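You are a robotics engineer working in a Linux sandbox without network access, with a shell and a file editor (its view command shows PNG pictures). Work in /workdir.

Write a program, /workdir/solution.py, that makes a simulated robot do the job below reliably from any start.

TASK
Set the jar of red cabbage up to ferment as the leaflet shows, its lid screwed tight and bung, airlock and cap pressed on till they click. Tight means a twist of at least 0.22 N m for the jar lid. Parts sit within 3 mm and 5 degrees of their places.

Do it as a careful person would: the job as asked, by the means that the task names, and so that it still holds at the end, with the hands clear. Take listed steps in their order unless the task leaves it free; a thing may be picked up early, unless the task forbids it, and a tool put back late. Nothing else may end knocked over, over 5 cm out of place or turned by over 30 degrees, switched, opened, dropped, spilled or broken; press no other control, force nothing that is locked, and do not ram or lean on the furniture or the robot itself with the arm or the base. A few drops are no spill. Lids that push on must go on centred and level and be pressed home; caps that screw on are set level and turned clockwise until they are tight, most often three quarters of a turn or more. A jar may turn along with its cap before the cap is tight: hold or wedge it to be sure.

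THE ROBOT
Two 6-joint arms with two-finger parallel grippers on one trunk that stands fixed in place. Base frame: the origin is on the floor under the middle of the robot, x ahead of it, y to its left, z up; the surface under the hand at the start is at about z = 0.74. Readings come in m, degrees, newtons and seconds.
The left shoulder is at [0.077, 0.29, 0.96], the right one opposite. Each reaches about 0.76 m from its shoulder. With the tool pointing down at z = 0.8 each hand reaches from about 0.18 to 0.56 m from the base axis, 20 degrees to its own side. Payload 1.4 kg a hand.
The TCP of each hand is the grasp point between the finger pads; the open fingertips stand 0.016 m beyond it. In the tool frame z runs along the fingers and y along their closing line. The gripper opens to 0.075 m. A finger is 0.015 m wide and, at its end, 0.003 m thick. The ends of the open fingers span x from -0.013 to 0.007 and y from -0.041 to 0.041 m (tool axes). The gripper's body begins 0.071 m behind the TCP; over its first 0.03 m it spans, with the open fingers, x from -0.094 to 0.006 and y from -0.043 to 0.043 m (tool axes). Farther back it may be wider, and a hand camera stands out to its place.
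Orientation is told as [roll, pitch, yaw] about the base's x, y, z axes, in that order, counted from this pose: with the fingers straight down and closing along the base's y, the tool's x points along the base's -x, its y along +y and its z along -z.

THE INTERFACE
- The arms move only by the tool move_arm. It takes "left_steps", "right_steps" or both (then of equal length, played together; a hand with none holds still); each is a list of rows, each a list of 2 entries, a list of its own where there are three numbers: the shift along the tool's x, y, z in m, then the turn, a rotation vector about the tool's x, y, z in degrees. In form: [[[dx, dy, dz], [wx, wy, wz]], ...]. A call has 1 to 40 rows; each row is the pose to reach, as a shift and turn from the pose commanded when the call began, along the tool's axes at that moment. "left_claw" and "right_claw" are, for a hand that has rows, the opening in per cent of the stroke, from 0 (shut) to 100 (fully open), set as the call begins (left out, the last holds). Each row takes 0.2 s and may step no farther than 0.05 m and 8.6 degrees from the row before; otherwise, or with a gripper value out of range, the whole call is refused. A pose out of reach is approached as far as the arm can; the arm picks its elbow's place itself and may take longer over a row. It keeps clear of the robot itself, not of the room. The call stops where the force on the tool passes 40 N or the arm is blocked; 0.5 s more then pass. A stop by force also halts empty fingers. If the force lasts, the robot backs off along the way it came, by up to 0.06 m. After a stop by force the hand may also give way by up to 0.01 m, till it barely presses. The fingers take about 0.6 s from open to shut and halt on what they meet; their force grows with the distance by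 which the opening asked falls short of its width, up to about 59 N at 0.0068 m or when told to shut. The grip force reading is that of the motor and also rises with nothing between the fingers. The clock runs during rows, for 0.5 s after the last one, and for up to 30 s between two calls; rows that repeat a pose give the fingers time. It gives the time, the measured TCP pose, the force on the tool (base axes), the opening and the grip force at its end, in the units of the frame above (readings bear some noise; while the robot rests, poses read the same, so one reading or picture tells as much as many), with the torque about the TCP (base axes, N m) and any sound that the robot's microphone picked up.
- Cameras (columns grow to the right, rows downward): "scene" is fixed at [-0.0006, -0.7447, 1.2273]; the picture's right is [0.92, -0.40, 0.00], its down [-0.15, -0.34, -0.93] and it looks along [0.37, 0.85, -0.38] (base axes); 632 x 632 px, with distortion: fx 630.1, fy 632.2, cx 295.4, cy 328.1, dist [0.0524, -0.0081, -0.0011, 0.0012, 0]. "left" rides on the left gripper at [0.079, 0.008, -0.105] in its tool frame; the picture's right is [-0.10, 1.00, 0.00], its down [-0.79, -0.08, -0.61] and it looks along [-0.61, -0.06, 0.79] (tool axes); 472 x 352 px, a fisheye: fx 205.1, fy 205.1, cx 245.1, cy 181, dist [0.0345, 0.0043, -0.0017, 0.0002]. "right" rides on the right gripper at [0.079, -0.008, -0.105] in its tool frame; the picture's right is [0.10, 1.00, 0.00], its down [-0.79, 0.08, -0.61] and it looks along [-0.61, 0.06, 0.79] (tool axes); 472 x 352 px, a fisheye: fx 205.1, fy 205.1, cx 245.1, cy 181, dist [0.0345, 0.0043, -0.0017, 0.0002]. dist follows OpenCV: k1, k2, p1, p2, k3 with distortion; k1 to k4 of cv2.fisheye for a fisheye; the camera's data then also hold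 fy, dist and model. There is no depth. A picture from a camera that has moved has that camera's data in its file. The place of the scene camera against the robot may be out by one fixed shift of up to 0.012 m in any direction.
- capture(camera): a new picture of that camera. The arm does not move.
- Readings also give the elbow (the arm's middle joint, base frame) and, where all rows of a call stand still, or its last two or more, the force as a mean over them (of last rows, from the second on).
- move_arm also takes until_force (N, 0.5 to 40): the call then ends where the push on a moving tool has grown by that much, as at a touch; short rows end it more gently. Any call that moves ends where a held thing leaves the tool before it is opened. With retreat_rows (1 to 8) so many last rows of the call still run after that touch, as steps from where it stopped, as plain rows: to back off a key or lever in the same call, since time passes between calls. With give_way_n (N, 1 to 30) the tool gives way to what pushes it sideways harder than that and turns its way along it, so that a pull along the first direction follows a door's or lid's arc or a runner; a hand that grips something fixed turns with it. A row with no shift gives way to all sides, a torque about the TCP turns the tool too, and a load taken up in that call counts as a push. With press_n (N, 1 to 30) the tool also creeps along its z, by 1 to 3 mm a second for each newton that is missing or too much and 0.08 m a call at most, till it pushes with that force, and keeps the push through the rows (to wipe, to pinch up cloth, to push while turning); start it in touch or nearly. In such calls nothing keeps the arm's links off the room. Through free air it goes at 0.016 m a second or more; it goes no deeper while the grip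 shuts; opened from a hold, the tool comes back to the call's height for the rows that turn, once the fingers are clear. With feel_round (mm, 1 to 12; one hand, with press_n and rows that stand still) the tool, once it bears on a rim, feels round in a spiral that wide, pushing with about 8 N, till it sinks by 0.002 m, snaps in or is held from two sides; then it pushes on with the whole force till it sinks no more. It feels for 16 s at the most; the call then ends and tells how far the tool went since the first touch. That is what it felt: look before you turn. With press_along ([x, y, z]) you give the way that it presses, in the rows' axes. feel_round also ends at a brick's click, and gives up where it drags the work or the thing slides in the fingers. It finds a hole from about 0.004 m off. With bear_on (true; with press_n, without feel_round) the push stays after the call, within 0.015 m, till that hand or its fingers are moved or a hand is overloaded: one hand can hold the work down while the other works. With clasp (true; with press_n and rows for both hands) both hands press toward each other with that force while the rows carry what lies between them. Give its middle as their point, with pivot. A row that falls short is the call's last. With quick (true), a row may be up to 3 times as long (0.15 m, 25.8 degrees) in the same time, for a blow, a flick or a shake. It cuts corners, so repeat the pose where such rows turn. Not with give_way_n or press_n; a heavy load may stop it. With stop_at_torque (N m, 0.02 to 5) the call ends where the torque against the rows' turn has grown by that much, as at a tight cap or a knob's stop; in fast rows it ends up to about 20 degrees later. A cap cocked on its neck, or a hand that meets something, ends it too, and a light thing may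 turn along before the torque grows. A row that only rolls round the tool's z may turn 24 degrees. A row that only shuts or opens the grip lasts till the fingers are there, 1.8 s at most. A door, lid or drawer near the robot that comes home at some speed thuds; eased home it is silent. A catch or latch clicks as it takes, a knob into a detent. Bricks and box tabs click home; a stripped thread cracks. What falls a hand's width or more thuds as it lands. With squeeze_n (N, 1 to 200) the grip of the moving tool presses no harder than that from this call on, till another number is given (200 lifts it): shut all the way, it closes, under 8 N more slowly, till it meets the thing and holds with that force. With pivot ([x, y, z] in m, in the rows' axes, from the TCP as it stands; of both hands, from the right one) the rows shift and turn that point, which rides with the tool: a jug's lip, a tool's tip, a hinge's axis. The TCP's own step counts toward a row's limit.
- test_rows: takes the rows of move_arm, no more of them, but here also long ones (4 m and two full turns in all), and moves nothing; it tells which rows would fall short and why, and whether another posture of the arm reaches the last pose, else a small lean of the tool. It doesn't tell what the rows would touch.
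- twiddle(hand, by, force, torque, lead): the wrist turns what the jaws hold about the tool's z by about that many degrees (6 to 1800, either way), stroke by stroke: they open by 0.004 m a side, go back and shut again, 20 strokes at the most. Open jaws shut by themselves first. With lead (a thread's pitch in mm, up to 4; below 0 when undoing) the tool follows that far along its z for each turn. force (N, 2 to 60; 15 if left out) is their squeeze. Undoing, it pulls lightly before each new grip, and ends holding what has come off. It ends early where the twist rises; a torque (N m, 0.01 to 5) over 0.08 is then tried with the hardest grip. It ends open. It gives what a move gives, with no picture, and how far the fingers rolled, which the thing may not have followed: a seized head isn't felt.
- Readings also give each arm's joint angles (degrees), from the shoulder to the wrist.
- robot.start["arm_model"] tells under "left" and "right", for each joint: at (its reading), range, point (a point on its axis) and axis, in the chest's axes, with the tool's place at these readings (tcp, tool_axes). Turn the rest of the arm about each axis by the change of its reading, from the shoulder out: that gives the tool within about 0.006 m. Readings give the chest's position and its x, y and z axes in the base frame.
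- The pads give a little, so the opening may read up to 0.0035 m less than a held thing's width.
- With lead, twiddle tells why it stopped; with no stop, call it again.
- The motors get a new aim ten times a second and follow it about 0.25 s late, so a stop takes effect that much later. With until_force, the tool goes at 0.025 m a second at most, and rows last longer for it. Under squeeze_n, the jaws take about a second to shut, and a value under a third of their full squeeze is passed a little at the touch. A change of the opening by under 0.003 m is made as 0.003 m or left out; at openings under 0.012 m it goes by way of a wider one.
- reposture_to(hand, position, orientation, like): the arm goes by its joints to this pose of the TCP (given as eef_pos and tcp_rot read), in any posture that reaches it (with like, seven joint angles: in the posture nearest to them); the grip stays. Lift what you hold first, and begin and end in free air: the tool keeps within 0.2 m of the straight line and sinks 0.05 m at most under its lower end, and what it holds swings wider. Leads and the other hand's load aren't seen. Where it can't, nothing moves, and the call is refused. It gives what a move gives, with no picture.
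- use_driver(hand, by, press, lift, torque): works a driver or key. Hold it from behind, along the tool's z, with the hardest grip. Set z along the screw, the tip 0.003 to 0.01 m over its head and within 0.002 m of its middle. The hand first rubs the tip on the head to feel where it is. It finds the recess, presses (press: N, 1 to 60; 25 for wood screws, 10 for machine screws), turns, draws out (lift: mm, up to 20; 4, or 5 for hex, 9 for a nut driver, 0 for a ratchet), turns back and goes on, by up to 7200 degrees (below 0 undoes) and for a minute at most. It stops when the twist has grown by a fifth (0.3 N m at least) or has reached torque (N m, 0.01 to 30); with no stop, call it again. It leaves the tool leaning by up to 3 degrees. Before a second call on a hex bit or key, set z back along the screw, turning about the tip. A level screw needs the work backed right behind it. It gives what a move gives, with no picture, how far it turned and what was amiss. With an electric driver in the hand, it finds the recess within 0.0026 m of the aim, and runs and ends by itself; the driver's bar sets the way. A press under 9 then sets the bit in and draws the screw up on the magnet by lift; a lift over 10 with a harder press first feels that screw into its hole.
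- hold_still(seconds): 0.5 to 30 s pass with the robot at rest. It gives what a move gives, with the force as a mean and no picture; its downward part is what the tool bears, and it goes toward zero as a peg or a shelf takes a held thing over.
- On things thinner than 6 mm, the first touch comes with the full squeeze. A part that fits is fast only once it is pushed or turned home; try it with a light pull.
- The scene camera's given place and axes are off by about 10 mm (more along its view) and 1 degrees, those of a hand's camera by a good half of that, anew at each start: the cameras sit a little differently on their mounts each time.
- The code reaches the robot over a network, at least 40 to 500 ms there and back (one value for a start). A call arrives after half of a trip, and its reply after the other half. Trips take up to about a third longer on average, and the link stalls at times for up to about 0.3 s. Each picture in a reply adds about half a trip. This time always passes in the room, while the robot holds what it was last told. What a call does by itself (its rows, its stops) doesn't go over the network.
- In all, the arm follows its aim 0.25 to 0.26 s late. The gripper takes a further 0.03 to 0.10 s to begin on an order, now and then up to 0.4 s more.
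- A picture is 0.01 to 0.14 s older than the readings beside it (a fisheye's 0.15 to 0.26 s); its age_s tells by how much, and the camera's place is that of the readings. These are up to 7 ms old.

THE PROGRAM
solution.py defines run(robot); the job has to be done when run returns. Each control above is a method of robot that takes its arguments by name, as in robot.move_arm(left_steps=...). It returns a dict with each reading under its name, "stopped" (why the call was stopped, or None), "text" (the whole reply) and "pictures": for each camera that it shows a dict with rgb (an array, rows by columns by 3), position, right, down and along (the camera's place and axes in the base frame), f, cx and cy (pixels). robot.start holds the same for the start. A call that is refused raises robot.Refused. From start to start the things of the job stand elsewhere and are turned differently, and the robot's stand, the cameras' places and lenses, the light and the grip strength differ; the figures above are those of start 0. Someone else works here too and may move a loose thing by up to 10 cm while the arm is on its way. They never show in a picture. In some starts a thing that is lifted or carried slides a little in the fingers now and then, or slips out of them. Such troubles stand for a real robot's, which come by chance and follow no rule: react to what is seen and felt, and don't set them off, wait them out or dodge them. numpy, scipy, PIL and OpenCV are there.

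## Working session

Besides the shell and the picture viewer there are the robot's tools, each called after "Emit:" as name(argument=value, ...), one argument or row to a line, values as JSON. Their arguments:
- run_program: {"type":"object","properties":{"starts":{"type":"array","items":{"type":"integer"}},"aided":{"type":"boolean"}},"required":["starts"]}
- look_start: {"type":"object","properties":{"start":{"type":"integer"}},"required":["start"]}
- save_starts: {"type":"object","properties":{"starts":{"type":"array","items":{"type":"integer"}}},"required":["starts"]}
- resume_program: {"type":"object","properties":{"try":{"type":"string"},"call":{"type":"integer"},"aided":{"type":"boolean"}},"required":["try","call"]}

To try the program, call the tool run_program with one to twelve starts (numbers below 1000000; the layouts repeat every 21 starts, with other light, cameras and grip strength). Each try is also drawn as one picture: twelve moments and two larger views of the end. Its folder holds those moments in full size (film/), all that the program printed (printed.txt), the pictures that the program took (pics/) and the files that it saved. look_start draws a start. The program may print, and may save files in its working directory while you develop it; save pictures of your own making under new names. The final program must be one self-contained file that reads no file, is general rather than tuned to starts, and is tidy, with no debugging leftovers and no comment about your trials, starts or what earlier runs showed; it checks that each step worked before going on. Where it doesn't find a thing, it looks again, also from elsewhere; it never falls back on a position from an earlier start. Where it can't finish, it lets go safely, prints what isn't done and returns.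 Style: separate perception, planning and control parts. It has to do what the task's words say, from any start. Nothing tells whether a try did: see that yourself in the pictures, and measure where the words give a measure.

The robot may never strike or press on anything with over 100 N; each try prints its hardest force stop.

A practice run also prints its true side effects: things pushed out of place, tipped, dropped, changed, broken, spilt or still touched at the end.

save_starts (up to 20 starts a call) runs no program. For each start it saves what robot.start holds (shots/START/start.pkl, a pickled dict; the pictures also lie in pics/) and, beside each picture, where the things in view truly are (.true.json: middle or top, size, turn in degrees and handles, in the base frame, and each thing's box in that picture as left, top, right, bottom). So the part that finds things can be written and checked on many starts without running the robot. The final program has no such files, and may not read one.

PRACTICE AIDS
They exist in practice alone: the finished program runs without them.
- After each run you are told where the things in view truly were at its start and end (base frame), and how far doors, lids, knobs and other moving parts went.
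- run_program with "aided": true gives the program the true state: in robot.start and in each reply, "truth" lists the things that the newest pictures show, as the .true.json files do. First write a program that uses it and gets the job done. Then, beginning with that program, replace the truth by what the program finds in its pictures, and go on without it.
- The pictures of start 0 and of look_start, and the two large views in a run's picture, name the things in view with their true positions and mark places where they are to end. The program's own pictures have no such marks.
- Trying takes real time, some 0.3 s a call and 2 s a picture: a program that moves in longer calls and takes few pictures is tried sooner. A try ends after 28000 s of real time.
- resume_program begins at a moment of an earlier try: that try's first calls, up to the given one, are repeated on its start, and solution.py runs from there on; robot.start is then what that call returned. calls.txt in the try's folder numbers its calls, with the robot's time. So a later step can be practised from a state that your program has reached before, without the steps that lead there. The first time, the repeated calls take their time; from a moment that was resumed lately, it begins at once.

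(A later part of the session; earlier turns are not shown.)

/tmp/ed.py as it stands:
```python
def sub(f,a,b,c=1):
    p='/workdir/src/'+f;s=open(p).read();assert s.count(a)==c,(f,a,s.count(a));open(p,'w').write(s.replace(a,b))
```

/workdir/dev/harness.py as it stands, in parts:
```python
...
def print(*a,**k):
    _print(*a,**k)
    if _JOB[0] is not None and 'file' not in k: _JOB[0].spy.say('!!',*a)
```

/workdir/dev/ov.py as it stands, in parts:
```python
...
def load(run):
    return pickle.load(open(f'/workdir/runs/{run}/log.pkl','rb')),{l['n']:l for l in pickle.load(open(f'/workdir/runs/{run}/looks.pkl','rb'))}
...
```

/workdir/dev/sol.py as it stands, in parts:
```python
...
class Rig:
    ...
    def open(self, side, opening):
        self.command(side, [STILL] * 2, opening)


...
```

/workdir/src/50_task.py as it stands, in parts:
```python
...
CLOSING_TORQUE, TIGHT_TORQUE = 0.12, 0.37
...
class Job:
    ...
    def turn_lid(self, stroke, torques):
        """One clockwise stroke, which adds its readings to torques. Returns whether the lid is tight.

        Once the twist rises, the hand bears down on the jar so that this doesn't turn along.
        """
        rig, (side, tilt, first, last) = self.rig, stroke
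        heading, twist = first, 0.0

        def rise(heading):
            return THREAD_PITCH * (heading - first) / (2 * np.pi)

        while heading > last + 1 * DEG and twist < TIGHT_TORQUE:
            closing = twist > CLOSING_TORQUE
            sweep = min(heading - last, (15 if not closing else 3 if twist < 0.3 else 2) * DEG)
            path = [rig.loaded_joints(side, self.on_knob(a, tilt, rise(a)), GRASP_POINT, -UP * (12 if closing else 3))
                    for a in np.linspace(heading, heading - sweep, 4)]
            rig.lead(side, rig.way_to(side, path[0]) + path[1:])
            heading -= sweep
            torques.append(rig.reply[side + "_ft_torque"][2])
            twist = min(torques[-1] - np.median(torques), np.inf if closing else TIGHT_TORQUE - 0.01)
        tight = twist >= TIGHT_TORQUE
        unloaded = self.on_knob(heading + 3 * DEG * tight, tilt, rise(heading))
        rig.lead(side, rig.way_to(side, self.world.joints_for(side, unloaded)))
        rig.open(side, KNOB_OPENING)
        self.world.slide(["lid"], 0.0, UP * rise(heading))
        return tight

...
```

Emit:
run_program(
  starts=[1776,1798,1820,1842,1864,1886,1908,1930,1952,1974,1996,2018],
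  aided=true,
)

```text
start 1776: the program ran to its end; ended at 808 s after 529 calls; force stops 0; side effects: none; picture: runs/049_start1776/film.png
truly, at the start (base frame, m): pickling jar middle [0.512, 0.078, 0.815], turned 105.0 degrees; pressing grid middle [0.434, 0.31, 0.763], turned 11.0 degrees; pickle weight middle [0.453, 0.2, 0.748], turned -101.0 degrees; pickle weight middle [0.624, 0.454, 0.748], turned 35.0 degrees; airlock float middle [0.457, -0.214, 0.758], turned -101.0 degrees; jar lid middle [0.48, 0.49, 0.756], turned 174.0 degrees; rubber bung middle [0.369, 0.072, 0.755], turned 146.0 degrees; airlock middle [0.645, -0.011, 0.757], turned 97.0 degrees; airlock cap middle [0.447, -0.079, 0.748], turned 27.0 degrees; airlock stand middle [0.575, -0.13, 0.752], turned -90.0 degrees
truly, at the end (base frame, m): pickling jar middle [0.512, 0.078, 0.815], turned 105.0 degrees; pressing grid middle [0.512, 0.078, 0.863], turned -15.0 degrees; pickle weight middle [0.511, 0.078, 0.852], turned -67.0 degrees; pickle weight middle [0.513, 0.077, 0.868], turned -40.0 degrees; airlock float middle [0.512, 0.077, 0.956], turned -76.0 degrees; jar lid middle [0.512, 0.078, 0.895], turned 119.0 degrees; rubber bung middle [0.512, 0.078, 0.912], turned 140.0 degrees; airlock middle [0.512, 0.078, 0.945], turned 167.0 degrees; airlock cap middle [0.512, 0.078, 0.98], turned 43.0 degrees
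Fitting the weight 2: the weight 2 isn't where it was.

start 1798: the program ran to its end; ended at 981 s after 598 calls; force stops 0; side effects: none; picture: runs/049_start1798/film.png
truly, at the start (base frame, m): pickling jar middle [0.38, 0.05, 0.815], turned 150.0 degrees; pressing grid middle [0.521, 0.168, 0.763], turned -156.0 degrees; pickle weight middle [0.785, 0.253, 0.748], turned 175.0 degrees; pickle weight middle [0.568, -0.007, 0.748], turned -146.0 degrees; airlock float middle [0.221, -0.223, 0.758], turned 164.0 degrees; jar lid middle [0.69, 0.066, 0.756], turned 172.0 degrees; rubber bung middle [0.342, -0.384, 0.755], turned -138.0 degrees; airlock middle [0.509, -0.184, 0.757], turned 152.0 degrees; airlock cap middle [0.472, -0.064, 0.748], turned 143.0 degrees; airlock stand middle [0.385, -0.216, 0.752], turned -135.0 degrees
truly, at the end (base frame, m): pickling jar middle [0.381, 0.051, 0.815], turned 148.0 degrees; pressing grid middle [0.381, 0.052, 0.863], turned -173.0 degrees; pickle weight middle [0.381, 0.053, 0.868], turned 134.0 degrees; pickle weight middle [0.381, 0.052, 0.852], turned -133.0 degrees; airlock float middle [0.382, 0.051, 0.956], turned -116.0 degrees; jar lid middle [0.381, 0.051, 0.895], turned 151.0 degrees; rubber bung middle [0.381, 0.051, 0.912], turned -33.0 degrees; airlock middle [0.381, 0.051, 0.945], turned 75.0 degrees; airlock cap middle [0.381, 0.051, 0.98], turned 162.0 degrees; cactus middle [0.355, -0.679, 0.82], turned 179.0 degrees; airlock stand middle [0.385, -0.216, 0.752], turned -135.0 degrees
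Fitting the bung: the bung isn't where it was.
Fitting the float: the float isn't where it was.

start 1820: the program ran to its end; ended at 916 s after 608 calls; force stops 0; side effects: none; picture: runs/049_start1820/film.png
truly, at the start (base frame, m): pickling jar middle [0.607, 0.202, 0.815], turned 5.0 degrees; pressing grid middle [0.463, 0.098, 0.763], turned 3.0 degrees; pickle weight middle [0.595, -0.014, 0.748], turned 95.0 degrees; pickle weight middle [0.615, 0.368, 0.748], turned -180.0 degrees; airlock float middle [0.515, 0.023, 0.758], turned 31.0 degrees; jar lid middle [0.429, 0.412, 0.756], turned 150.0 degrees; rubber bung middle [0.472, 0.233, 0.755], turned 108.0 degrees; airlock middle [0.376, -0.026, 0.757], turned 67.0 degrees; airlock cap middle [0.376, -0.178, 0.748], turned -6.0 degrees; airlock stand middle [0.575, -0.13, 0.752], turned -90.0 degrees
truly, at the end (base frame, m): pickling jar middle [0.606, 0.203, 0.815], turned 5.0 degrees; pressing grid middle [0.606, 0.203, 0.863], turned -19.0 degrees; pickle weight middle [0.605, 0.203, 0.852], turned 127.0 degrees; pickle weight middle [0.605, 0.202, 0.868], turned 151.0 degrees; airlock float middle [0.605, 0.202, 0.956], turned 51.0 degrees; jar lid middle [0.606, 0.203, 0.895], turned 120.0 degrees; rubber bung middle [0.606, 0.203, 0.912], turned 108.0 degrees; airlock middle [0.606, 0.203, 0.945], turned -135.0 degrees; airlock cap middle [0.606, 0.203, 0.98], turned 44.0 degrees
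Fitting the grid: the grid isn't where it was.

start 1842: the program ran to its end; ended at 779 s after 535 calls; force stops 0; side effects: none; picture: runs/049_start1842/film.png
truly, at the start (base frame, m): pickling jar middle [0.515, 0.226, 0.815], turned 26.0 degrees; pressing grid middle [0.287, 0.354, 0.763], turned 179.0 degrees; pickle weight middle [0.381, 0.312, 0.748], turned 147.0 degrees; pickle weight middle [0.569, 0.409, 0.748], turned 168.0 degrees; airlock float middle [0.48, 0.066, 0.758], turned 93.0 degrees; jar lid middle [0.412, 0.48, 0.756], turned 64.0 degrees; rubber bung middle [0.613, 0.034, 0.755], turned -33.0 degrees; airlock middle [0.369, 0.066, 0.757], turned -171.0 degrees; airlock cap middle [0.254, -0.028, 0.748], turned 178.0 degrees; airlock stand middle [0.475, -0.03, 0.752], turned -90.0 degrees
truly, at the end (base frame, m): pickling jar middle [0.516, 0.227, 0.815], turned 22.0 degrees; pressing grid middle [0.517, 0.227, 0.863], turned 105.0 degrees; pickle weight middle [0.517, 0.227, 0.852], turned 153.0 degrees; pickle weight middle [0.517, 0.227, 0.868], turned 145.0 degrees; airlock float middle [0.517, 0.226, 0.956], turned 113.0 degrees; jar lid middle [0.516, 0.227, 0.895], turned 20.0 degrees; rubber bung middle [0.516, 0.227, 0.912], turned -14.0 degrees; airlock middle [0.516, 0.227, 0.945], turned -125.0 degrees; airlock cap middle [0.516, 0.227, 0.98], turned -112.0 degrees

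start 1864: the program ran to its end; ended at 1171 s after 696 calls; force stops 0; side effects: none; picture: runs/049_start1864/film.png
truly, at the start (base frame, m): pickling jar middle [0.601, 0.1, 0.815], turned 16.0 degrees; pressing grid middle [0.379, 0.208, 0.763], turned 168.0 degrees; pickle weight middle [0.687, 0.511, 0.748], turned -106.0 degrees; pickle weight middle [0.579, 0.341, 0.748], turned -52.0 degrees; airlock float middle [0.419, -0.006, 0.758], turned 147.0 degrees; jar lid middle [0.435, 0.438, 0.756], turned 13.0 degrees; rubber bung middle [0.5, 0.265, 0.755], turned -5.0 degrees; airlock middle [0.533, -0.273, 0.757], turned 105.0 degrees; airlock cap middle [0.351, 0.038, 0.748], turned -109.0 degrees; airlock stand middle [0.575, -0.08, 0.752], turned -90.0 degrees
truly, at the end (base frame, m): pickling jar middle [0.6, 0.099, 0.815], turned 16.0 degrees; pressing grid middle [0.601, 0.1, 0.863], turned 168.0 degrees; pickle weight middle [0.601, 0.101, 0.868], turned -153.0 degrees; pickle weight middle [0.602, 0.1, 0.852], turned -66.0 degrees; airlock float middle [0.599, 0.1, 0.956], turned 168.0 degrees; jar lid middle [0.6, 0.099, 0.895], turned -26.0 degrees; rubber bung middle [0.6, 0.099, 0.912], turned -25.0 degrees; airlock middle [0.6, 0.099, 0.945], turned -146.0 degrees; airlock cap middle [0.6, 0.099, 0.98], turned -89.0 degrees
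Fitting the weight 1: the left arm was stopped: stopped in row 4 (left hand): the held thing left the tool; the commanded pose is now the measured one.
Fitting the lid: the left arm was stopped: stopped in row 4 (left hand): the held thing left the tool; the commanded pose is now the measured one.
Fitting the lid: the left arm was stopped: stopped in row 5 (left hand): the held thing left the tool; the commanded pose is now the measured one.

start 1886: the program ran to its end; ended at 725 s after 501 calls; force stops 0; side effects: none; picture: runs/049_start1886/film.png
truly, at the start (base frame, m): pickling jar middle [0.46, 0.193, 0.815], turned 132.0 degrees; pressing grid middle [0.8, 0.25, 0.763], turned -63.0 degrees; pickle weight middle [0.658, 0.186, 0.748], turned 130.0 degrees; pickle weight middle [0.629, 0.099, 0.748], turned -152.0 degrees; airlock float middle [0.277, 0.0, 0.758], turned -53.0 degrees; jar lid middle [0.749, 0.42, 0.756], turned 84.0 degrees; rubber bung middle [0.268, -0.081, 0.755], turned 151.0 degrees; airlock middle [0.496, 0.033, 0.757], turned -153.0 degrees; airlock cap middle [0.34, 0.092, 0.748], turned -28.0 degrees; airlock stand middle [0.385, -0.145, 0.752], turned -135.0 degrees
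truly, at the end (base frame, m): pickling jar middle [0.46, 0.193, 0.815], turned 132.0 degrees; pressing grid middle [0.46, 0.193, 0.863], turned -78.0 degrees; pickle weight middle [0.46, 0.193, 0.852], turned 155.0 degrees; pickle weight middle [0.459, 0.192, 0.868], turned -177.0 degrees; airlock float middle [0.459, 0.192, 0.956], turned -7.0 degrees; jar lid middle [0.46, 0.193, 0.895], turned 59.0 degrees; rubber bung middle [0.46, 0.193, 0.912], turned -162.0 degrees; airlock middle [0.46, 0.193, 0.945], turned -129.0 degrees; airlock cap middle [0.46, 0.193, 0.98], turned -8.0 degrees; cactus middle [0.354, -0.609, 0.82], turned 179.0 degrees

start 1908: the program ran to its end; ended at 807 s after 538 calls; force stops 0; side effects: none; picture: runs/049_start1908/film.png
truly, at the start (base frame, m): pickling jar middle [0.502, 0.114, 0.815], turned -101.0 degrees; pressing grid middle [0.582, 0.401, 0.763], turned 177.0 degrees; pickle weight middle [0.486, 0.344, 0.748], turned 108.0 degrees; pickle weight middle [0.314, 0.362, 0.748], turned 2.0 degrees; airlock float middle [0.425, -0.122, 0.758], turned 170.0 degrees; jar lid middle [0.382, 0.463, 0.756], turned -92.0 degrees; rubber bung middle [0.624, 0.033, 0.755], turned -44.0 degrees; airlock middle [0.48, -0.198, 0.757], turned 146.0 degrees; airlock cap middle [0.441, -0.027, 0.748], turned 42.0 degrees
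truly, at the end (base frame, m): pickling jar middle [0.504, 0.116, 0.815], turned -115.0 degrees; pressing grid middle [0.502, 0.116, 0.863], turned 134.0 degrees; pickle weight middle [0.503, 0.115, 0.852], turned 65.0 degrees; pickle weight middle [0.503, 0.116, 0.868], turned -62.0 degrees; airlock float middle [0.504, 0.115, 0.956], turned -160.0 degrees; jar lid middle [0.504, 0.116, 0.895], turned -158.0 degrees; rubber bung middle [0.504, 0.116, 0.912], turned -71.0 degrees; airlock middle [0.504, 0.116, 0.945], turned -139.0 degrees; airlock cap middle [0.504, 0.116, 0.98], turned 61.0 degrees

start 1930: the program ran to its end; ended at 904 s after 499 calls; force stops 0; side effects: none; picture: runs/049_start1930/film.png
truly, at the start (base frame, m): pickling jar middle [0.508, 0.087, 0.815], turned -97.0 degrees; pressing grid middle [0.417, 0.279, 0.763], turned 68.0 degrees; pickle weight middle [0.541, 0.284, 0.748], turned 121.0 degrees; pickle weight middle [0.636, 0.434, 0.748], turned 112.0 degrees; airlock float middle [0.415, -0.219, 0.758], turned 127.0 degrees; jar lid middle [0.408, 0.499, 0.756], turned -10.0 degrees; rubber bung middle [0.349, 0.151, 0.755], turned 17.0 degrees; airlock middle [0.375, -0.139, 0.757], turned 113.0 degrees; airlock cap middle [0.48, -0.036, 0.748], turned -131.0 degrees; airlock stand middle [0.525, -0.13, 0.752], turned -90.0 degrees
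truly, at the end (base frame, m): pickling jar middle [0.507, 0.088, 0.815], turned -98.0 degrees; pressing grid middle [0.507, 0.088, 0.863], turned 52.0 degrees; pickle weight middle [0.506, 0.089, 0.852], turned 95.0 degrees; pickle weight middle [0.507, 0.088, 0.868], turned 80.0 degrees; airlock float middle [0.507, 0.088, 0.956], turned 152.0 degrees; jar lid middle [0.507, 0.088, 0.895], turned -64.0 degrees; rubber bung middle [0.507, 0.088, 0.912], turned 13.0 degrees; airlock middle [0.507, 0.088, 0.945], turned -140.0 degrees; airlock cap middle [0.507, 0.088, 0.98], turned -147.0 degrees
Fitting the grid: the grid isn't where it was.

start 1952: the program ran to its end; ended at 873 s after 552 calls; force stops 0; side effects: none; picture: runs/049_start1952/film.png
truly, at the start (base frame, m): pickling jar middle [0.391, 0.002, 0.815], turned 71.0 degrees; pressing grid middle [0.493, 0.173, 0.763], turned 122.0 degrees; pickle weight middle [0.212, 0.096, 0.748], turned -161.0 degrees; pickle weight middle [0.196, 0.227, 0.748], turned -180.0 degrees; airlock float middle [0.604, -0.12, 0.758], turned 93.0 degrees; jar lid middle [0.147, 0.514, 0.756], turned -136.0 degrees; rubber bung middle [0.388, 0.193, 0.755], turned 102.0 degrees; airlock middle [0.497, -0.106, 0.757], turned -51.0 degrees; airlock cap middle [0.551, 0.099, 0.748], turned 0.0 degrees; leaflet middle [0.541, 0.405, 0.873], turned -56.0 degrees; airlock stand middle [0.56, -0.016, 0.752], turned -50.0 degrees
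truly, at the end (base frame, m): pickling jar middle [0.387, 0.003, 0.815], turned 54.0 degrees; pressing grid middle [0.387, 0.002, 0.863], turned 75.0 degrees; pickle weight middle [0.387, 0.002, 0.852], turned 43.0 degrees; pickle weight middle [0.388, 0.003, 0.868], turned 53.0 degrees; airlock float middle [0.386, 0.003, 0.956], turned 118.0 degrees; jar lid middle [0.387, 0.003, 0.895], turned -41.0 degrees; rubber bung middle [0.387, 0.003, 0.912], turned 70.0 degrees; airlock middle [0.387, 0.003, 0.945], turned 25.0 degrees; airlock cap middle [0.387, 0.003, 0.98], turned -20.0 degrees; leaflet middle [0.541, 0.405, 0.873], turned -56.0 degrees
Fitting the float: the float isn't where it was.

start 1974: the program ran to its end; ended at 953 s after 521 calls; force stops 0; side effects: none; picture: runs/049_start1974/film.png
truly, at the start (base frame, m): pickling jar middle [0.513, 0.074, 0.815], turned 56.0 degrees; pressing grid middle [0.319, 0.179, 0.763], turned -15.0 degrees; pickle weight middle [0.341, 0.293, 0.748], turned 13.0 degrees; pickle weight middle [0.535, 0.238, 0.748], turned 48.0 degrees; airlock float middle [0.246, 0.07, 0.758], turned -41.0 degrees; jar lid middle [0.524, 0.382, 0.756], turned 165.0 degrees; rubber bung middle [0.426, -0.287, 0.755], turned -81.0 degrees; airlock middle [0.37, 0.044, 0.757], turned -75.0 degrees; airlock cap middle [0.349, -0.17, 0.748], turned -6.0 degrees; airlock stand middle [0.475, -0.08, 0.752], turned -90.0 degrees
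truly, at the end (base frame, m): pickling jar middle [0.512, 0.073, 0.815], turned 55.0 degrees; pressing grid middle [0.511, 0.073, 0.863], turned -1.0 degrees; pickle weight middle [0.511, 0.072, 0.852], turned -18.0 degrees; pickle weight middle [0.512, 0.073, 0.868], turned 16.0 degrees; airlock float middle [0.511, 0.073, 0.956], turned 10.0 degrees; jar lid middle [0.512, 0.073, 0.895], turned 125.0 degrees; rubber bung middle [0.512, 0.073, 0.912], turned -39.0 degrees; airlock middle [0.512, 0.073, 0.945], turned 154.0 degrees; airlock cap middle [0.512, 0.073, 0.98], turned 30.0 degrees

start 1996: the program ran to its end; ended at 932 s after 624 calls; force stops 0; side effects: none; picture: runs/049_start1996/film.png
truly, at the start (base frame, m): pickling jar middle [0.519, 0.081, 0.815], turned 148.0 degrees; pressing grid middle [0.459, -0.084, 0.763], turned -57.0 degrees; pickle weight middle [0.677, -0.022, 0.748], turned 45.0 degrees; pickle weight middle [0.564, 0.232, 0.748], turned -61.0 degrees; airlock float middle [0.51, -0.193, 0.758], turned 45.0 degrees; jar lid middle [0.729, 0.321, 0.756], turned -73.0 degrees; rubber bung middle [0.274, -0.047, 0.755], turned 47.0 degrees; airlock middle [0.464, -0.254, 0.757], turned -158.0 degrees; airlock cap middle [0.285, -0.234, 0.748], turned -170.0 degrees; airlock stand middle [0.385, -0.216, 0.752], turned -135.0 degrees; leaflet middle [0.665, -0.274, 0.873], turned -136.0 degrees
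truly, at the end (base frame, m): pickling jar middle [0.519, 0.081, 0.815], turned 148.0 degrees; pressing grid middle [0.52, 0.081, 0.863], turned -42.0 degrees; pickle weight middle [0.519, 0.08, 0.868], turned 64.0 degrees; pickle weight middle [0.52, 0.082, 0.852], turned -75.0 degrees; airlock float middle [0.518, 0.081, 0.956], turned 74.0 degrees; jar lid middle [0.519, 0.081, 0.895], turned -98.0 degrees; rubber bung middle [0.519, 0.081, 0.912], turned 67.0 degrees; airlock middle [0.519, 0.081, 0.945], turned 147.0 degrees; airlock cap middle [0.519, 0.081, 0.98], turned -125.0 degrees; cactus middle [0.355, -0.679, 0.82], turned 179.0 degrees; airlock stand middle [0.385, -0.216, 0.752], turned -135.0 degrees
Fitting the bung: the left arm was stopped: stopped in row 4 (left hand): the held thing left the tool; the commanded pose is now the measured one.

start 2018: the program ran to its end; ended at 956 s after 570 calls; force stops 0; side effects: none; picture: runs/049_start2018/film.png
truly, at the start (base frame, m): pickling jar middle [0.576, 0.021, 0.815], turned 118.0 degrees; pressing grid middle [0.401, 0.294, 0.763], turned 165.0 degrees; pickle weight middle [0.414, -0.046, 0.748], turned -150.0 degrees; pickle weight middle [0.529, 0.333, 0.748], turned 67.0 degrees; airlock float middle [0.422, -0.165, 0.758], turned 132.0 degrees; jar lid middle [0.421, 0.54, 0.756], turned -12.0 degrees; rubber bung middle [0.316, -0.176, 0.755], turned -66.0 degrees; airlock middle [0.512, 0.225, 0.757], turned 66.0 degrees; airlock cap middle [0.382, -0.287, 0.748], turned 167.0 degrees; airlock stand middle [0.525, -0.13, 0.752], turned -90.0 degrees
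truly, at the end (base frame, m): pickling jar middle [0.575, 0.021, 0.815], turned 118.0 degrees; pressing grid middle [0.574, 0.02, 0.863], turned 135.0 degrees; airlock float middle [0.574, 0.021, 0.956], turned 161.0 degrees; jar lid middle [0.575, 0.021, 0.895], turned -73.0 degrees; rubber bung middle [0.575, 0.021, 0.912], turned -25.0 degrees; airlock middle [0.575, 0.021, 0.945], turned 147.0 degrees; airlock cap middle [0.575, 0.021, 0.98], turned -163.0 degrees
```

```bash
cd /workdir && python3 dev/offw.py 049 | cut -c1-14,92-200; python3 dev/offs.py 049 | cut -c1-140; for s in 1952 1908; do sed -n '/-- screw_lid/,/===== lid/p' runs/049_start$s/trace.txt | grep "move" | tail -26 | cut -c1-150; echo; done; ls dev
```

```text
049_start1776  0 136] g [  0  -1] w1 [ -1   0] w2 [  0  -1] | end [  0   0] [ -1   0] [  1  -1] 1.4
049_start1798  1 137] g [  0   1] w1 [  1   1] w2 [  0   1] | end [  0   1] [  0   1] [  0   2] 2.0
049_start1820  0 133] g [ -1   1] w1 [ -2   1] w2 [ -1   0] | end [  0   0] [ -1   0] [ -1  -1] 1.4
049_start1842  0 130] g [  0   0] w1 [  0   0] w2 [  1   0] | end [  1   0] [  1   0] [  1   0] 1.0
049_start1864 -1 136] g [  0   1] w1 [  1   0] w2 [  1   1] | end [  1   1] [  2   1] [  1   2] 2.2
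049_start1886 -1 128] g [  0   0] w1 [  0   0] w2 [ -1  -1] | end [  0   0] [  0   0] [ -1  -1] 1.4
049_start1908  0 128] g [ -2  -1] w1 [ -1  -1] w2 [ -1   0] | end [ -2   0] [ -1  -1] [ -1   0] 2.0
049_start1930  0 129] g [ -1   0] w1 [ -1   1] w2 [  0  -1] | end [  0   0] [ -1   1] [  0   0] 1.4
049_start1952  1 129] g [  1   0] w1 [  2  -1] w2 [  1   0] | end [  0  -1] [  0  -1] [  1   0] 1.0
049_start1974  0 131] g [  0  -1] w1 [ -1  -1] w2 [  0   0] | end [ -1   0] [ -1  -1] [  0   0] 1.4
049_start1996  0 136] g [  1   0] w1 [  1   1] w2 [  0  -1] | end [  1   0] [  1   1] [  0  -1] 1.4
049_start2018 -1 132] g [ -1   0] w1 [ -1   0] w2 [  0  -1] | end [ -1  -1] [ -2   0] [ -1  -1] 2.0
12 g 0.65 w1he2 1.32
049_start1776  l held [  0.  -1. 245.] 1 est [  1.   -0.6 246.2] 0.3 | landed [ 0. -1.] 0 est [ 0.7 -0.1] | end [ 0. -1.]   r 1.0
049_start1798  l held [   1.    0.  253.] 0 est [  1.3  -0.3 242.4] 0.0 | landed [ 1.  0.] 0 est [ 1.2 -0. ] | end [ 1.  0.]   r 1.0
049_start1820  l held [  0.  -1. 242.] 2 est [  0.7  -0.4 243. ] 0.2 | landed [ 0. -1.] 0 est [ 0.  -0.3] | end [-1. -1.]   r 1.4
049_start1842  l held [  0.  -1. 242.] 1 est [ -0.1  -0.4 243.3] 0.1 | landed [ 1. -1.] 0 est [ 0.4 -0.6] | end [ 1. -1.]   r 1.4
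049_start1864  l held [   1.    0.  241.] 2 est [  1.3  -0.  242.4] 0.2 | landed [-1.  1.] 0 est [-0.3  1.2] | end [-1.  1.]   r 1.4
049_start1886  l held [ -1.   0. 244.] 1 est [   0.5    0.5  244. ] 0.1 | landed [ 0. -1.] 0 est [ 0.3 -0.3] | end [-1. -1.]   r 1.4
049_start1908  l held [ -1.   0. 241.] 1 est [   0.6    0.1  242.5] 0.1 | landed [-1. -1.] 0 est [ 0.7 -0. ] | end [ 0. -1.]   r 1.0
049_start1930  l held [   0.    0.  246.] 0 est [  0.9  -0.4 245.6] 0.0 | landed [ 0.  0.] 0 est [ 0.1 -0.3] | end [ 0.  0.]   r 0.0
049_start1952  r held [   0.    0.  241.] 0 est [   0.4    0.4  241.2] 0.5 | landed [-1.  0.] 0 est [-0.4 -0.2] | end [-1.  0.]   r 1.0
049_start1974  l held [ -1.   0. 244.] 0 est [  1.   -0.9 245. ] 0.4 | landed [-1.  0.] 0 est [ 0.8 -0.6] | end [-1.  0.]   r 1.0
049_start1996  l held [   0.    0.  241.] 1 est [  0.6  -0.2 242.6] 0.3 | landed [-1.  0.] 0 est [-0.2  0.2] | end [-1.  0.]   r 1.0
049_start2018  l held [   0.    0.  245.] 0 est [  0.7  -0.1 246.2] 0.0 | landed [ 0.  0.] 0 est [ 1.2 -0. ] | end [-1.  0.]   r 1.0
n 12 held 0.816496580927726 held est 0.9363047936792094 held err 1.1075498483890767 landed 1.0408329997330663 fall 0.9574271077563381 check 
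#301 t483 move r n6 d[-0.  -0.3  0.1]  -> p[387.7  12.7 919.4] F[ 0.8 -0.2  3.6] M[-0.01, 0.13, 0.05] w45.0 g36  
#302 t485 move r n6 d[-0.  -0.3  0.2]  -> p[388.   12.5 919. ] F[1.  0.9 4.9] M[-0.06, 0.03, 0.08] w45.0 g37  
#303 t487 move r n6 d[-0.1 -0.3  0.2]  -> p[387.9  12.8 918.8] F[ 0.3 -1.2  3.5] M[0.1, 0.05, 0.29] w45.0 g36  
#304 t488 move r n6 d[ 5.7 -3.7  6.4]  -> p[388.   11.8 917.3] F[ 0.5 -1.  12.3] M[0.22, 0.07, 0.28] w45.0 g36  
#305 t490 move r n6 d[-0.  -0.1  0.1]  -> p[388.1  11.6 917.2] F[ 1.9  1.  14.5] M[-0.02, 0.03, 0.36] w45.0 g36  
#306 t492 move r n6 d[-0.  -0.1  0. ]  -> p[388.   11.7 917. ] F[ 0.6 -1.3 12.6] M[0.19, 0.05, 0.37] w45.0 g37  
#307 t494 move r n6 d[-0.  -0.1  0. ]  -> p[388.3  11.3 916.9] F[-0.2 -1.2 12.5] M[0.07, 0.04, 0.4] w45.0 g36  
#308 t496 move r n6 d[-0.  -0.1  0. ]  -> p[388.9  11.  916.5] F[ 1.7  0.1 14.7] M[0.01, 0.03, 0.37] w45.0 g35  
#309 t498 move r n6 d[-0.  -0.1  0. ]  -> p[387.7  12.  916.3] F[ 0.1 -1.7 13. ] M[0.1, 0.04, 0.33] w45.0 g37  
#310 t500 move r n6 d[-0.  -0.1  0.1]  -> p[387.9  11.6 916.4] F[ 1.5  1.  13.4] M[0.1, 0.02, 0.39] w45.0 g36  
#311 t501 move r n6 d[-0.  -0.1  0. ]  -> p[387.5  11.4 915.5] F[ 0.4 -0.9 10.7] M[0.12, 0.05, 0.31] w45.0 g36  
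#312 t503 move r n6 d[-0.  -0.1  0.1]  -> p[388.1  11.  915.3] F[ 1.7  0.6 12. ] M[0.06, -0.01, 0.26] w44.6 g34  
#313 t505 move r n6 d[-0.  -0.1  0.1]  -> p[387.4  11.3 914.9] F[ 1.9  0.6 10.7] M[0.22, -0.02, 0.13] w44.0 g32  
#314 t507 move r n6 d[-3.6  5.3 -6.8]  -> p[385.9  12.3 916.4] F[ 0.3 -0.8  1.2] M[0.23, -0.08, 0.42] w44.0 g31  
#315 t508 move r n3 d[-0.8  2.  -2.4]  -> p[385.2  13.8 917.1] F[-1.3 -0.4  0.1] M[0.25, -0.26, 0.07] w44.0 g31  
#316 t509 move r n2 d[0. 0. 0.] {'right_claw': 82.67} -> p[385.7  13.7 917. ] F[ 1.2  1.2 -0.3] M[-0.01, 0.03, 0.02] w62.0 g0  
#317 t511 move r n3 d[ 1.1  0.9 -6.8]  -> p[384.2  14.6 924.4] F[-1.1 -1.1 -0.1] M[-0.01, 0.0, -0.01] w62.0 g0  
#318 t516 move r n24 d[-1.9 -1.1 -1.3]  -> p[386.7  11.5 926. ] F[-0.2 -0.5 -0.2] M[-0.04, -0.03, 0.0] w62.0 g0  
#320 t518 move r n3 d[-1.4  2.3  7.6]  -> p[383.3  13.8 918.7] F[1.5 1.8 0.2] M[-0.01, -0.02, 0.02] w62.0 g0  
#321 t519 move r n3 d[0. 0. 0.] {'squeeze_n': 40, 'right_claw': 0.0} -> p[383.6  14.2 919.5] F[0.9 0.7 0.6] M[-0.03, 0.12, -0.01] w44.3 g36  
#322 t521 move r n6 d[0.8 1.4 2.3]  -> p[382.5  10.6 918.4] F[ 1.8 -0.2  5.2] M[-0.1, 0.29, 0.38] w44.0 g34  
#323 t523 move r n6 d[4.5 4.7 6.5]  -> p[382.5   9.9 916.8] F[ 0.6 -1.  12.8] M[-0.09, 0.38, 0.52] w44.0 g34  
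#324 t524 move r n4 d[-6.1 -5.8 -8.9]  -> p[382.4  11.3 918.9] F[-3.1 -3.   0.1] M[0.07, -0.37, 0.03] w44.0 g33  
#325 t526 move r n2 d[0. 0. 0.] {'right_claw': 82.67} -> p[384.3  13.6 918.6] F[ 0.2  0.  -0.3] M[-0.03, -0.05, -0.02] w62.0 g0  
#326 t528 move r n6 d[ -7.3  -1.  -39. ]  -> p[384.8  13.5 959.4] F[-1.4 -2.2 -0.3] M[0.02, -0.01, -0.02] w62.0 g0  
#327 t536 move l n28 d[ 356.2 -309.7   -1.9] {'left_claw': 100.0} -> p[238.8  31.2 968.6] F[-0.2 -0.6  0.1] M[0.01, 0.0, 0.01] w74.7 g0  

#293 t459 move l n23 d[-1.6 -0.1  2.2]  -> p[502.6 116.6 923.5] F[-1.   0.8 -0.2] M[0.0, -0.02, 0.01] w61.9 g0  
#295 t460 move l n3 d[2.5 0.4 8. ]  -> p[500.8 117.2 913.3] F[ 2.3 -1.3  0.2] M[-0.05, 0.02, 0.03] w61.9 g0  
#296 t462 move l n3 d[-0.8 -0.3 -0.5]  -> p[502.  116.9 914.9] F[-1.7  0.5 -0.7] M[0.0, -0.01, 0.0] w61.9 g0  
#297 t464 move l n3 d[0. 0. 0.] {'squeeze_n': 40, 'left_claw': 0.0} -> p[502.4 117.1 914.7] F[-1.4  0.8  0.1] M[-0.31, -0.28, 0.0] w44.8 g34  
#298 t466 move l n6 d[2.3 2.5 3. ]  -> p[502.2 117.8 913.9] F[ 1.1 -0.6  3.3] M[-0.16, -0.22, 0.03] w44.8 g34  
#299 t468 move l n6 d[0.5 0.7 0.4]  -> p[502.1 118.4 913.4] F[ 1.9 -0.5  5.3] M[-0.12, -0.04, 0.06] w44.8 g34  
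#300 t469 move l n6 d[0.4 0.6 0.3]  -> p[502.1 119.2 912.9] F[ 2.4 -0.8  3.6] M[0.04, 0.08, 0.04] w44.8 g33  
#301 t471 move l n6 d[0.2 0.5 0.1]  -> p[502.1 119.5 912.8] F[ 2.  -1.4  3. ] M[0.0, 0.09, 0.02] w44.8 g34  
#302 t473 move l n6 d[-0.   0.4 -0. ]  -> p[501.9 119.5 912.5] F[-1.1 -0.6  1.5] M[-0.03, 0.06, 0.08] w44.8 g34  
#303 t475 move l n6 d[-0.2  0.5 -0.1]  -> p[501.8 119.6 912.7] F[ 0.5 -1.   2.4] M[0.06, 0.1, 0.01] w44.8 g34  
#304 t477 move l n6 d[-0.4  0.6 -0.3]  -> p[501.8 119.6 913. ] F[ 0.3 -0.6  1.5] M[0.02, 0.17, 0.15] w44.8 g34  
#305 t478 move l n6 d[-0.5  0.8 -0.4]  -> p[502.3 121.2 913.5] F[-3.1  0.1  0.3] M[0.04, -0.14, 0.28] w44.8 g34  
#306 t480 move l n3 d[-2.4  0.9 -2.1]  -> p[502.3 121.5 913.9] F[-3.5  0.8 -0.2] M[-0.03, -0.3, 0.19] w44.8 g34  
#307 t481 move l n2 d[0. 0. 0.] {'left_claw': 82.67} -> p[502.6 121.5 913.8] F[-0.2 -0.1 -0.6] M[0.01, 0.01, -0.01] w61.9 g0  
#308 t482 move l n3 d[-0.9  0.8 -8.1]  -> p[503.8 122.1 923. ] F[-3.   0.4 -0.5] M[-0.04, -0.03, -0.02] w61.9 g0  
#309 t487 move l n23 d[-3.5 -1.7  2.4]  -> p[501.  119.  920.1] F[0.2 0.1 0.5] M[0.02, 0.0, -0.02] w61.9 g0  
#311 t489 move l n3 d[1.5 0.2 7.3]  -> p[502.1 119.2 914. ] F[-0.2 -0.1 -0.2] M[0.02, -0.04, 0.01] w61.9 g0  
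#312 t491 move l n3 d[0. 0. 0.] {'squeeze_n': 40, 'left_claw': 0.0} -> p[501.9 119.4 913.6] F[-1.2  0.8 -0. ] M[-0.14, -0.11, -0.04] w44.8 g37  
#313 t492 move l n6 d[2.8 2.2 3.1]  -> p[501.8 119.4 912.6] F[ 1.8 -1.2  3.7] M[-0.01, -0.02, 0.29] w44.5 g31  
#314 t495 move l n6 d[8.1 4.9 6.4]  -> p[502.  119.4 910.2] F[-0.6  0.7 10.4] M[-0.12, -0.08, 0.16] w44.1 g33  
#315 t497 move l n6 d[-7.6 -3.6 -6.2]  -> p[504.7 117.8 911.7] F[ 1.1 -0.8  2.2] M[0.02, -0.12, 0.35] w43.7 g31  
#316 t498 move l n6 d[10.2  3.9  6. ]  -> p[504.2 118.6 910.1] F[ 1.7 -1.8 11.2] M[0.01, -0.01, 0.64] w43.7 g31  
#317 t500 move l n4 d[-13.4  -4.6  -8.7]  -> p[505.2 117.6 912.1] F[-0.9  1.3 -0.1] M[-0.41, -0.17, 0.11] w43.7 g31  
#318 t501 move l n2 d[0. 0. 0.] {'left_claw': 82.67} -> p[503.  120.1 911.5] F[ 1.1 -0.4 -0.1] M[-0.01, -0.04, 0.03] w61.6 g0  
#319 t503 move l n6 d[-13.8   0.1 -36.9]  -> p[504.4 119.4 952. ] F[-1.8  0.6 -0.7] M[-0.02, -0.02, -0.02] w61.6 g0  
#320 t508 move r n24 d[212.2 475.8  50.7] {'right_claw': 100.0} -> p[464.7 -44.7 956.8] F[-2.  -0.8 -0.5] M[0.01, -0.02, -0.01] w74.9 g0  

__pycache__
b_cab.py
b_roll.py
bench.py
bias.py
build.py
cal1.py
cal2.py
cal3.py
cal4.py
cal_run.py
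cam.py
drop.py
drop2.py
e1.py
e2.py
e3.py
e4.py
e5.py
e6.py
e7.py
e8.py
edgevar.py
ent.py
ent2.py
feat.py
fing.pkl
fing.py
fric.py
full.py
harness.py
ins.py
kin.py
kin0.py
lay.py
lead.py
leaf.py
mont.py
moves.py
offs.py
offw.py
ov.py
ovw.sh
rel.py
relook.py
replay.py
replay2.py
res.py
runs.txt
rz.py
shape.py
slides.py
sol.py
sph.py
stiff.py
stiff2.py
stk.py
t_beam.py
t_cap.py
t_cap2.py
t_cov.py
t_first.py
t_free.py
t_kick.py
t_lidin.py
t_line.py
t_open.py
t_pickerr.py
t_plan.py
t_plan2.py
t_prop.py
t_rest.py
t_survey.py
t_sv.py
t_top.py
t_way.py
t_white.py
t_white2.py
tr.py
unused.py
v1.py
vis.py
x1.py
x_cap.py
x_drop.py
x_flip.py
x_lay.py
zoom.py
```

```bash
cd /workdir && cat > dev/t_turn.py <<'E'
import sys,pickle,numpy as np,re,glob,os
rows=[]
for d in sorted(sum((glob.glob(f'/workdir/runs/{p}_*') for p in sys.argv[1:]),[])):
  if not os.path.exists(d+'/end.pkl'): continue
  log=pickle.load(open(f'{d}/end.pkl','rb'))
  T=open(d+'/trace.txt').read()
  if '-- screw_lid' not in T: continue
  seg=T.split('-- screw_lid')[-1].split('===== lid')[0]
  ns=[int(x) for x in re.findall(r'#(\d+) ',seg)]
  def jar(n):
    for _,kw,r in log[n::-1]:
        for x in r.get('truth',[]):
            if x['name']=='pickling jar': return np.r_[np.array(x['centre'][:2])*1000,x['yaw']]
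  dj=jar(ns[-1])-jar(ns[0]);dj[2]=(dj[2]+180)%360-180
  tq=[float(m) for m in re.findall(r'move . n6 .* M\[\S+ \S+ (\S+)\] w4',seg)]
  tq=np.array(tq)-np.median(tq);first=np.argmax(tq>0.2)
  rows.append((dj[2],d[14:],dj[:2],len(tq),(tq[:max(first-2,0)]>0.12).sum(),np.round(tq[max(first-2,0):],2)))
for r in sorted(rows,key=lambda r:r[0])[:int(os.environ.get('N',20))]: print(*r)
print(len(rows),np.percentile([r[0] for r in rows],[0,10,50,90]),'false',np.mean([r[4] for r in rows]))
E
python3 dev/t_turn.py 034 035 036 041 043 044 045 046 049 | cut -c1-230
```

```text
-17.0 049_start1952 [-4.  0.] 64 0 [0.   0.03 0.24 0.23 0.31 0.32 0.35 0.32 0.28 0.34 0.26 0.21 0.08 0.37
 0.33 0.47]
-16.0 044_start1006 [3. 4.] 54 0 [0.04 0.14 0.22 0.24 0.29 0.27 0.31 0.45 0.65]
-15.0 034_start61 [1. 2.] 55 0 [0.01 0.19 0.24 0.31 0.31 0.32 0.3  0.33 0.44 0.47]
-15.0 041_start628 [2. 4.] 54 0 [0.01 0.18 0.22 0.27 0.25 0.22 0.33 0.32 0.59]
-14.0 041_start584 [-1.  3.] 61 0 [0.13 0.19 0.24 0.25 0.29 0.2  0.16 0.08 0.12 0.25 0.54]
-14.0 049_start1908 [2. 0.] 52 0 [-0.04  0.1   0.23  0.24  0.11  0.3   0.59]
-13.0 034_start52 [-4. -1.] 53 0 [0.01 0.17 0.29 0.21 0.28 0.31 0.33 0.33]
-13.0 035_start82 [1. 3.] 54 0 [-0.05  0.2   0.23  0.17  0.3   0.21  0.32  0.42  0.63]
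-13.0 045_start1270 [-3.  2.] 52 0 [-0.02  0.15  0.25  0.27  0.28  0.36  0.4 ]
-13.0 045_start1468 [2. 3.] 54 0 [0.13 0.18 0.25 0.26 0.25 0.31 0.43 0.71]
-12.0 036_start90 [0. 1.] 55 1 [0.15 0.17 0.27 0.34 0.17 0.26 0.43 0.66]
-11.0 041_start518 [-1.  1.] 52 0 [-0.03  0.19  0.24  0.27  0.26  0.31  0.3 ]
-11.0 043_start808 [-3.  0.] 52 0 [0.12 0.16 0.25 0.27 0.29 0.41]
-11.0 044_start1182 [0. 1.] 54 1 [0.13 0.18 0.25 0.24 0.27 0.44 0.65]
-10.0 036_start94 [-3. -1.] 49 0 [0.03 0.08 0.21 0.33]
-10.0 046_start1732 [-4. -2.] 49 0 [-0.02  0.08  0.33  0.27]
-9.0 046_start1688 [ 2. -1.] 67 0 [0.15 0.2  0.21 0.26 0.29 0.32 0.29 0.32 0.3  0.3  0.3  0.26 0.16 0.06
 0.16 0.39 0.5 ]
-6.0 034_start46 [-2. -1.] 52 0 [-0.02  0.11  0.3   0.34  0.18  0.3   0.4 ]
-6.0 044_start1116 [-2.  0.] 49 0 [0.05 0.17 0.41]
-6.0 046_start1644 [-1. -1.] 50 0 [0.07 0.18 0.42 0.72]
95 [-17.  -12.6  -1.    0. ] false 0.11578947368421053
```

```bash
cd /workdir && python3 - <<'E'
import sys
sys.path.insert(0,'/tmp')
from ed import sub
sub('50_task.py','''            closing = twist > CLOSING_TORQUE
''','''            closing = max(torques[-3:]) - np.median(torques) > CLOSING_TORQUE
''')
E
python3 dev/build.py dev dev/full.py; grep -n "1798" -r /dev/null; sed -n '/-- enter float/,/===== cap/p' runs/049_start1798/trace.txt | grep -v capture | cut -c1-180 | tail -22
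```

```text
   seen l.lid:90/91 l.bung:23/29 l.float:29/104 l.airlock:52/110 r.cab:41/47 r.lid:147/164 r.bung:13/22 r.float:22/56 r.airlock:66/91
   held float true[  0.   1. 277.] tilt0 est[  0.7   1.  266.5] tilt0.3 err[  0.7  -0.  -10.5] inhand [ 1.5 -0.2  8.6] sd [0.4 0.1 0.6]
#532 t886 move l n3 d[-0.5 -0.8 -0.3]  -> p[ 377.4   48.6 1041. ] F[-0.3  0.5 -0.3] M[-0.01, -0.01, -0.01] w21.2 g16  
   seen l.lid:90/91 l.bung:24/29 l.float:28/104 l.airlock:55/110 r.cab:38/48 r.lid:146/163 r.bung:13/22 r.float:19/54 r.airlock:62/91
   held float true[  0.   0. 277.] tilt1 est[  0.3   0.2 266.5] tilt0.6 err[  0.3   0.2 -10.5] inhand [ 1.8 -0.2  8.8] sd [0.4 0.1 0.6]
#535 t889 move l n8 d[11.8 -0.4  9.7]  -> p[ 377.2   49.2 1026. ] F[ 0.4 -0.2  0.9] M[0.05, 0.0, 0.01] w21.2 g16  
   seen l.lid:104/105 l.bung:26/32 l.float:28/55 l.airlock:58/120 r.cab:41/48 r.lid:144/161 r.bung:14/22 r.float:20/21 r.airlock:65/90
   held float true[ -2.   0. 262.] tilt0 est[ -1.    0.3 251.7] tilt0.3 err[  1.    0.3 -10.3] inhand [ 2.  -0.2  8.8] sd [0.4 0.2 0.6]
#538 t892 move l n4 d[7.2 0.4 6.8]  -> p[ 378.3   49.3 1016.7] F[ 0.1 -0.5  0.5] M[0.01, 0.0, 0.02] w21.2 g16  
#539 t893 move l n3 d[-0.1 -0.   0.7]  -> p[ 378.3   48.4 1016.1] F[ 0.1 -0.3  0.3] M[0.02, 0.02, 0.0] w21.2 g16  
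#540 t894 move l n3 d[-0.   0.3  0.1]  -> p[ 378.3   48.4 1016.1] F[ 0.3 -0.4  0.1] M[0.02, 0.0, -0.03] w21.2 g16  
#541 t895 move l n3 d[-0.   0.3  0.1]  -> p[ 379.1   48.3 1015.9] F[-0.8  0.5 -0.9] M[0.0, 0.01, 0.0] w21.2 g16  
#542 t897 move l n3 d[ 0.1  0.1 -0.2]  -> p[ 379.1   48.7 1016.7] F[-0.4  0.  -0.5] M[0.01, -0.02, 0.0] w21.2 g16  
   seen l.lid:110/110 l.bung:28/34 l.float:13/39 l.airlock:73/125 r.cab:33/47 r.lid:144/161 r.bung:14/23 r.airlock:56/91
   held float true[  1.   0. 253.] tilt0 est[  1.3  -0.3 242.4] tilt0.0 err[  0.3  -0.3 -10.6] inhand [ 2.  -0.2  8.7] sd [0.5 0.2 0.6]
#545 t899 move l n2 d[0. 0. 0.] {'left_claw': 37.33} -> p[ 379.1   48.6 1016.7] F[ 0.1 -0.1 -0.3] M[0.01, 0.01, -0.03] w28.2 g0  
#546 t900 move l n6 d[-31.3   1.6 -25.4]  -> p[ 379.1   47.6 1056. ] F[-0.6  0.9 -0.4] M[-0.02, -0.02, 0.0] w28.2 g0  
   seen l.lid:71/72 l.bung:20/26 l.float:41/96 l.airlock:80/121 r.cab:35/47 r.lid:146/161 r.bung:16/24 r.float:60/74 r.airlock:73/103
   check float true[  1.   0. 216.] tilt0 est[  1.2  -0.  217.2] tilt0.3 err[ 0.2 -0.   1.2] [('sunk float', np.int64(96), np.int64(41)), ('sunk float', np.int64(74), np.int64(60))
===== float true[  1.   0. 216.] tilt0 est[  0.1   0.3 215.9] tilt0.0 err[-0.9  0.3 -0.1]
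== checkpoint float 548
===== cap
```

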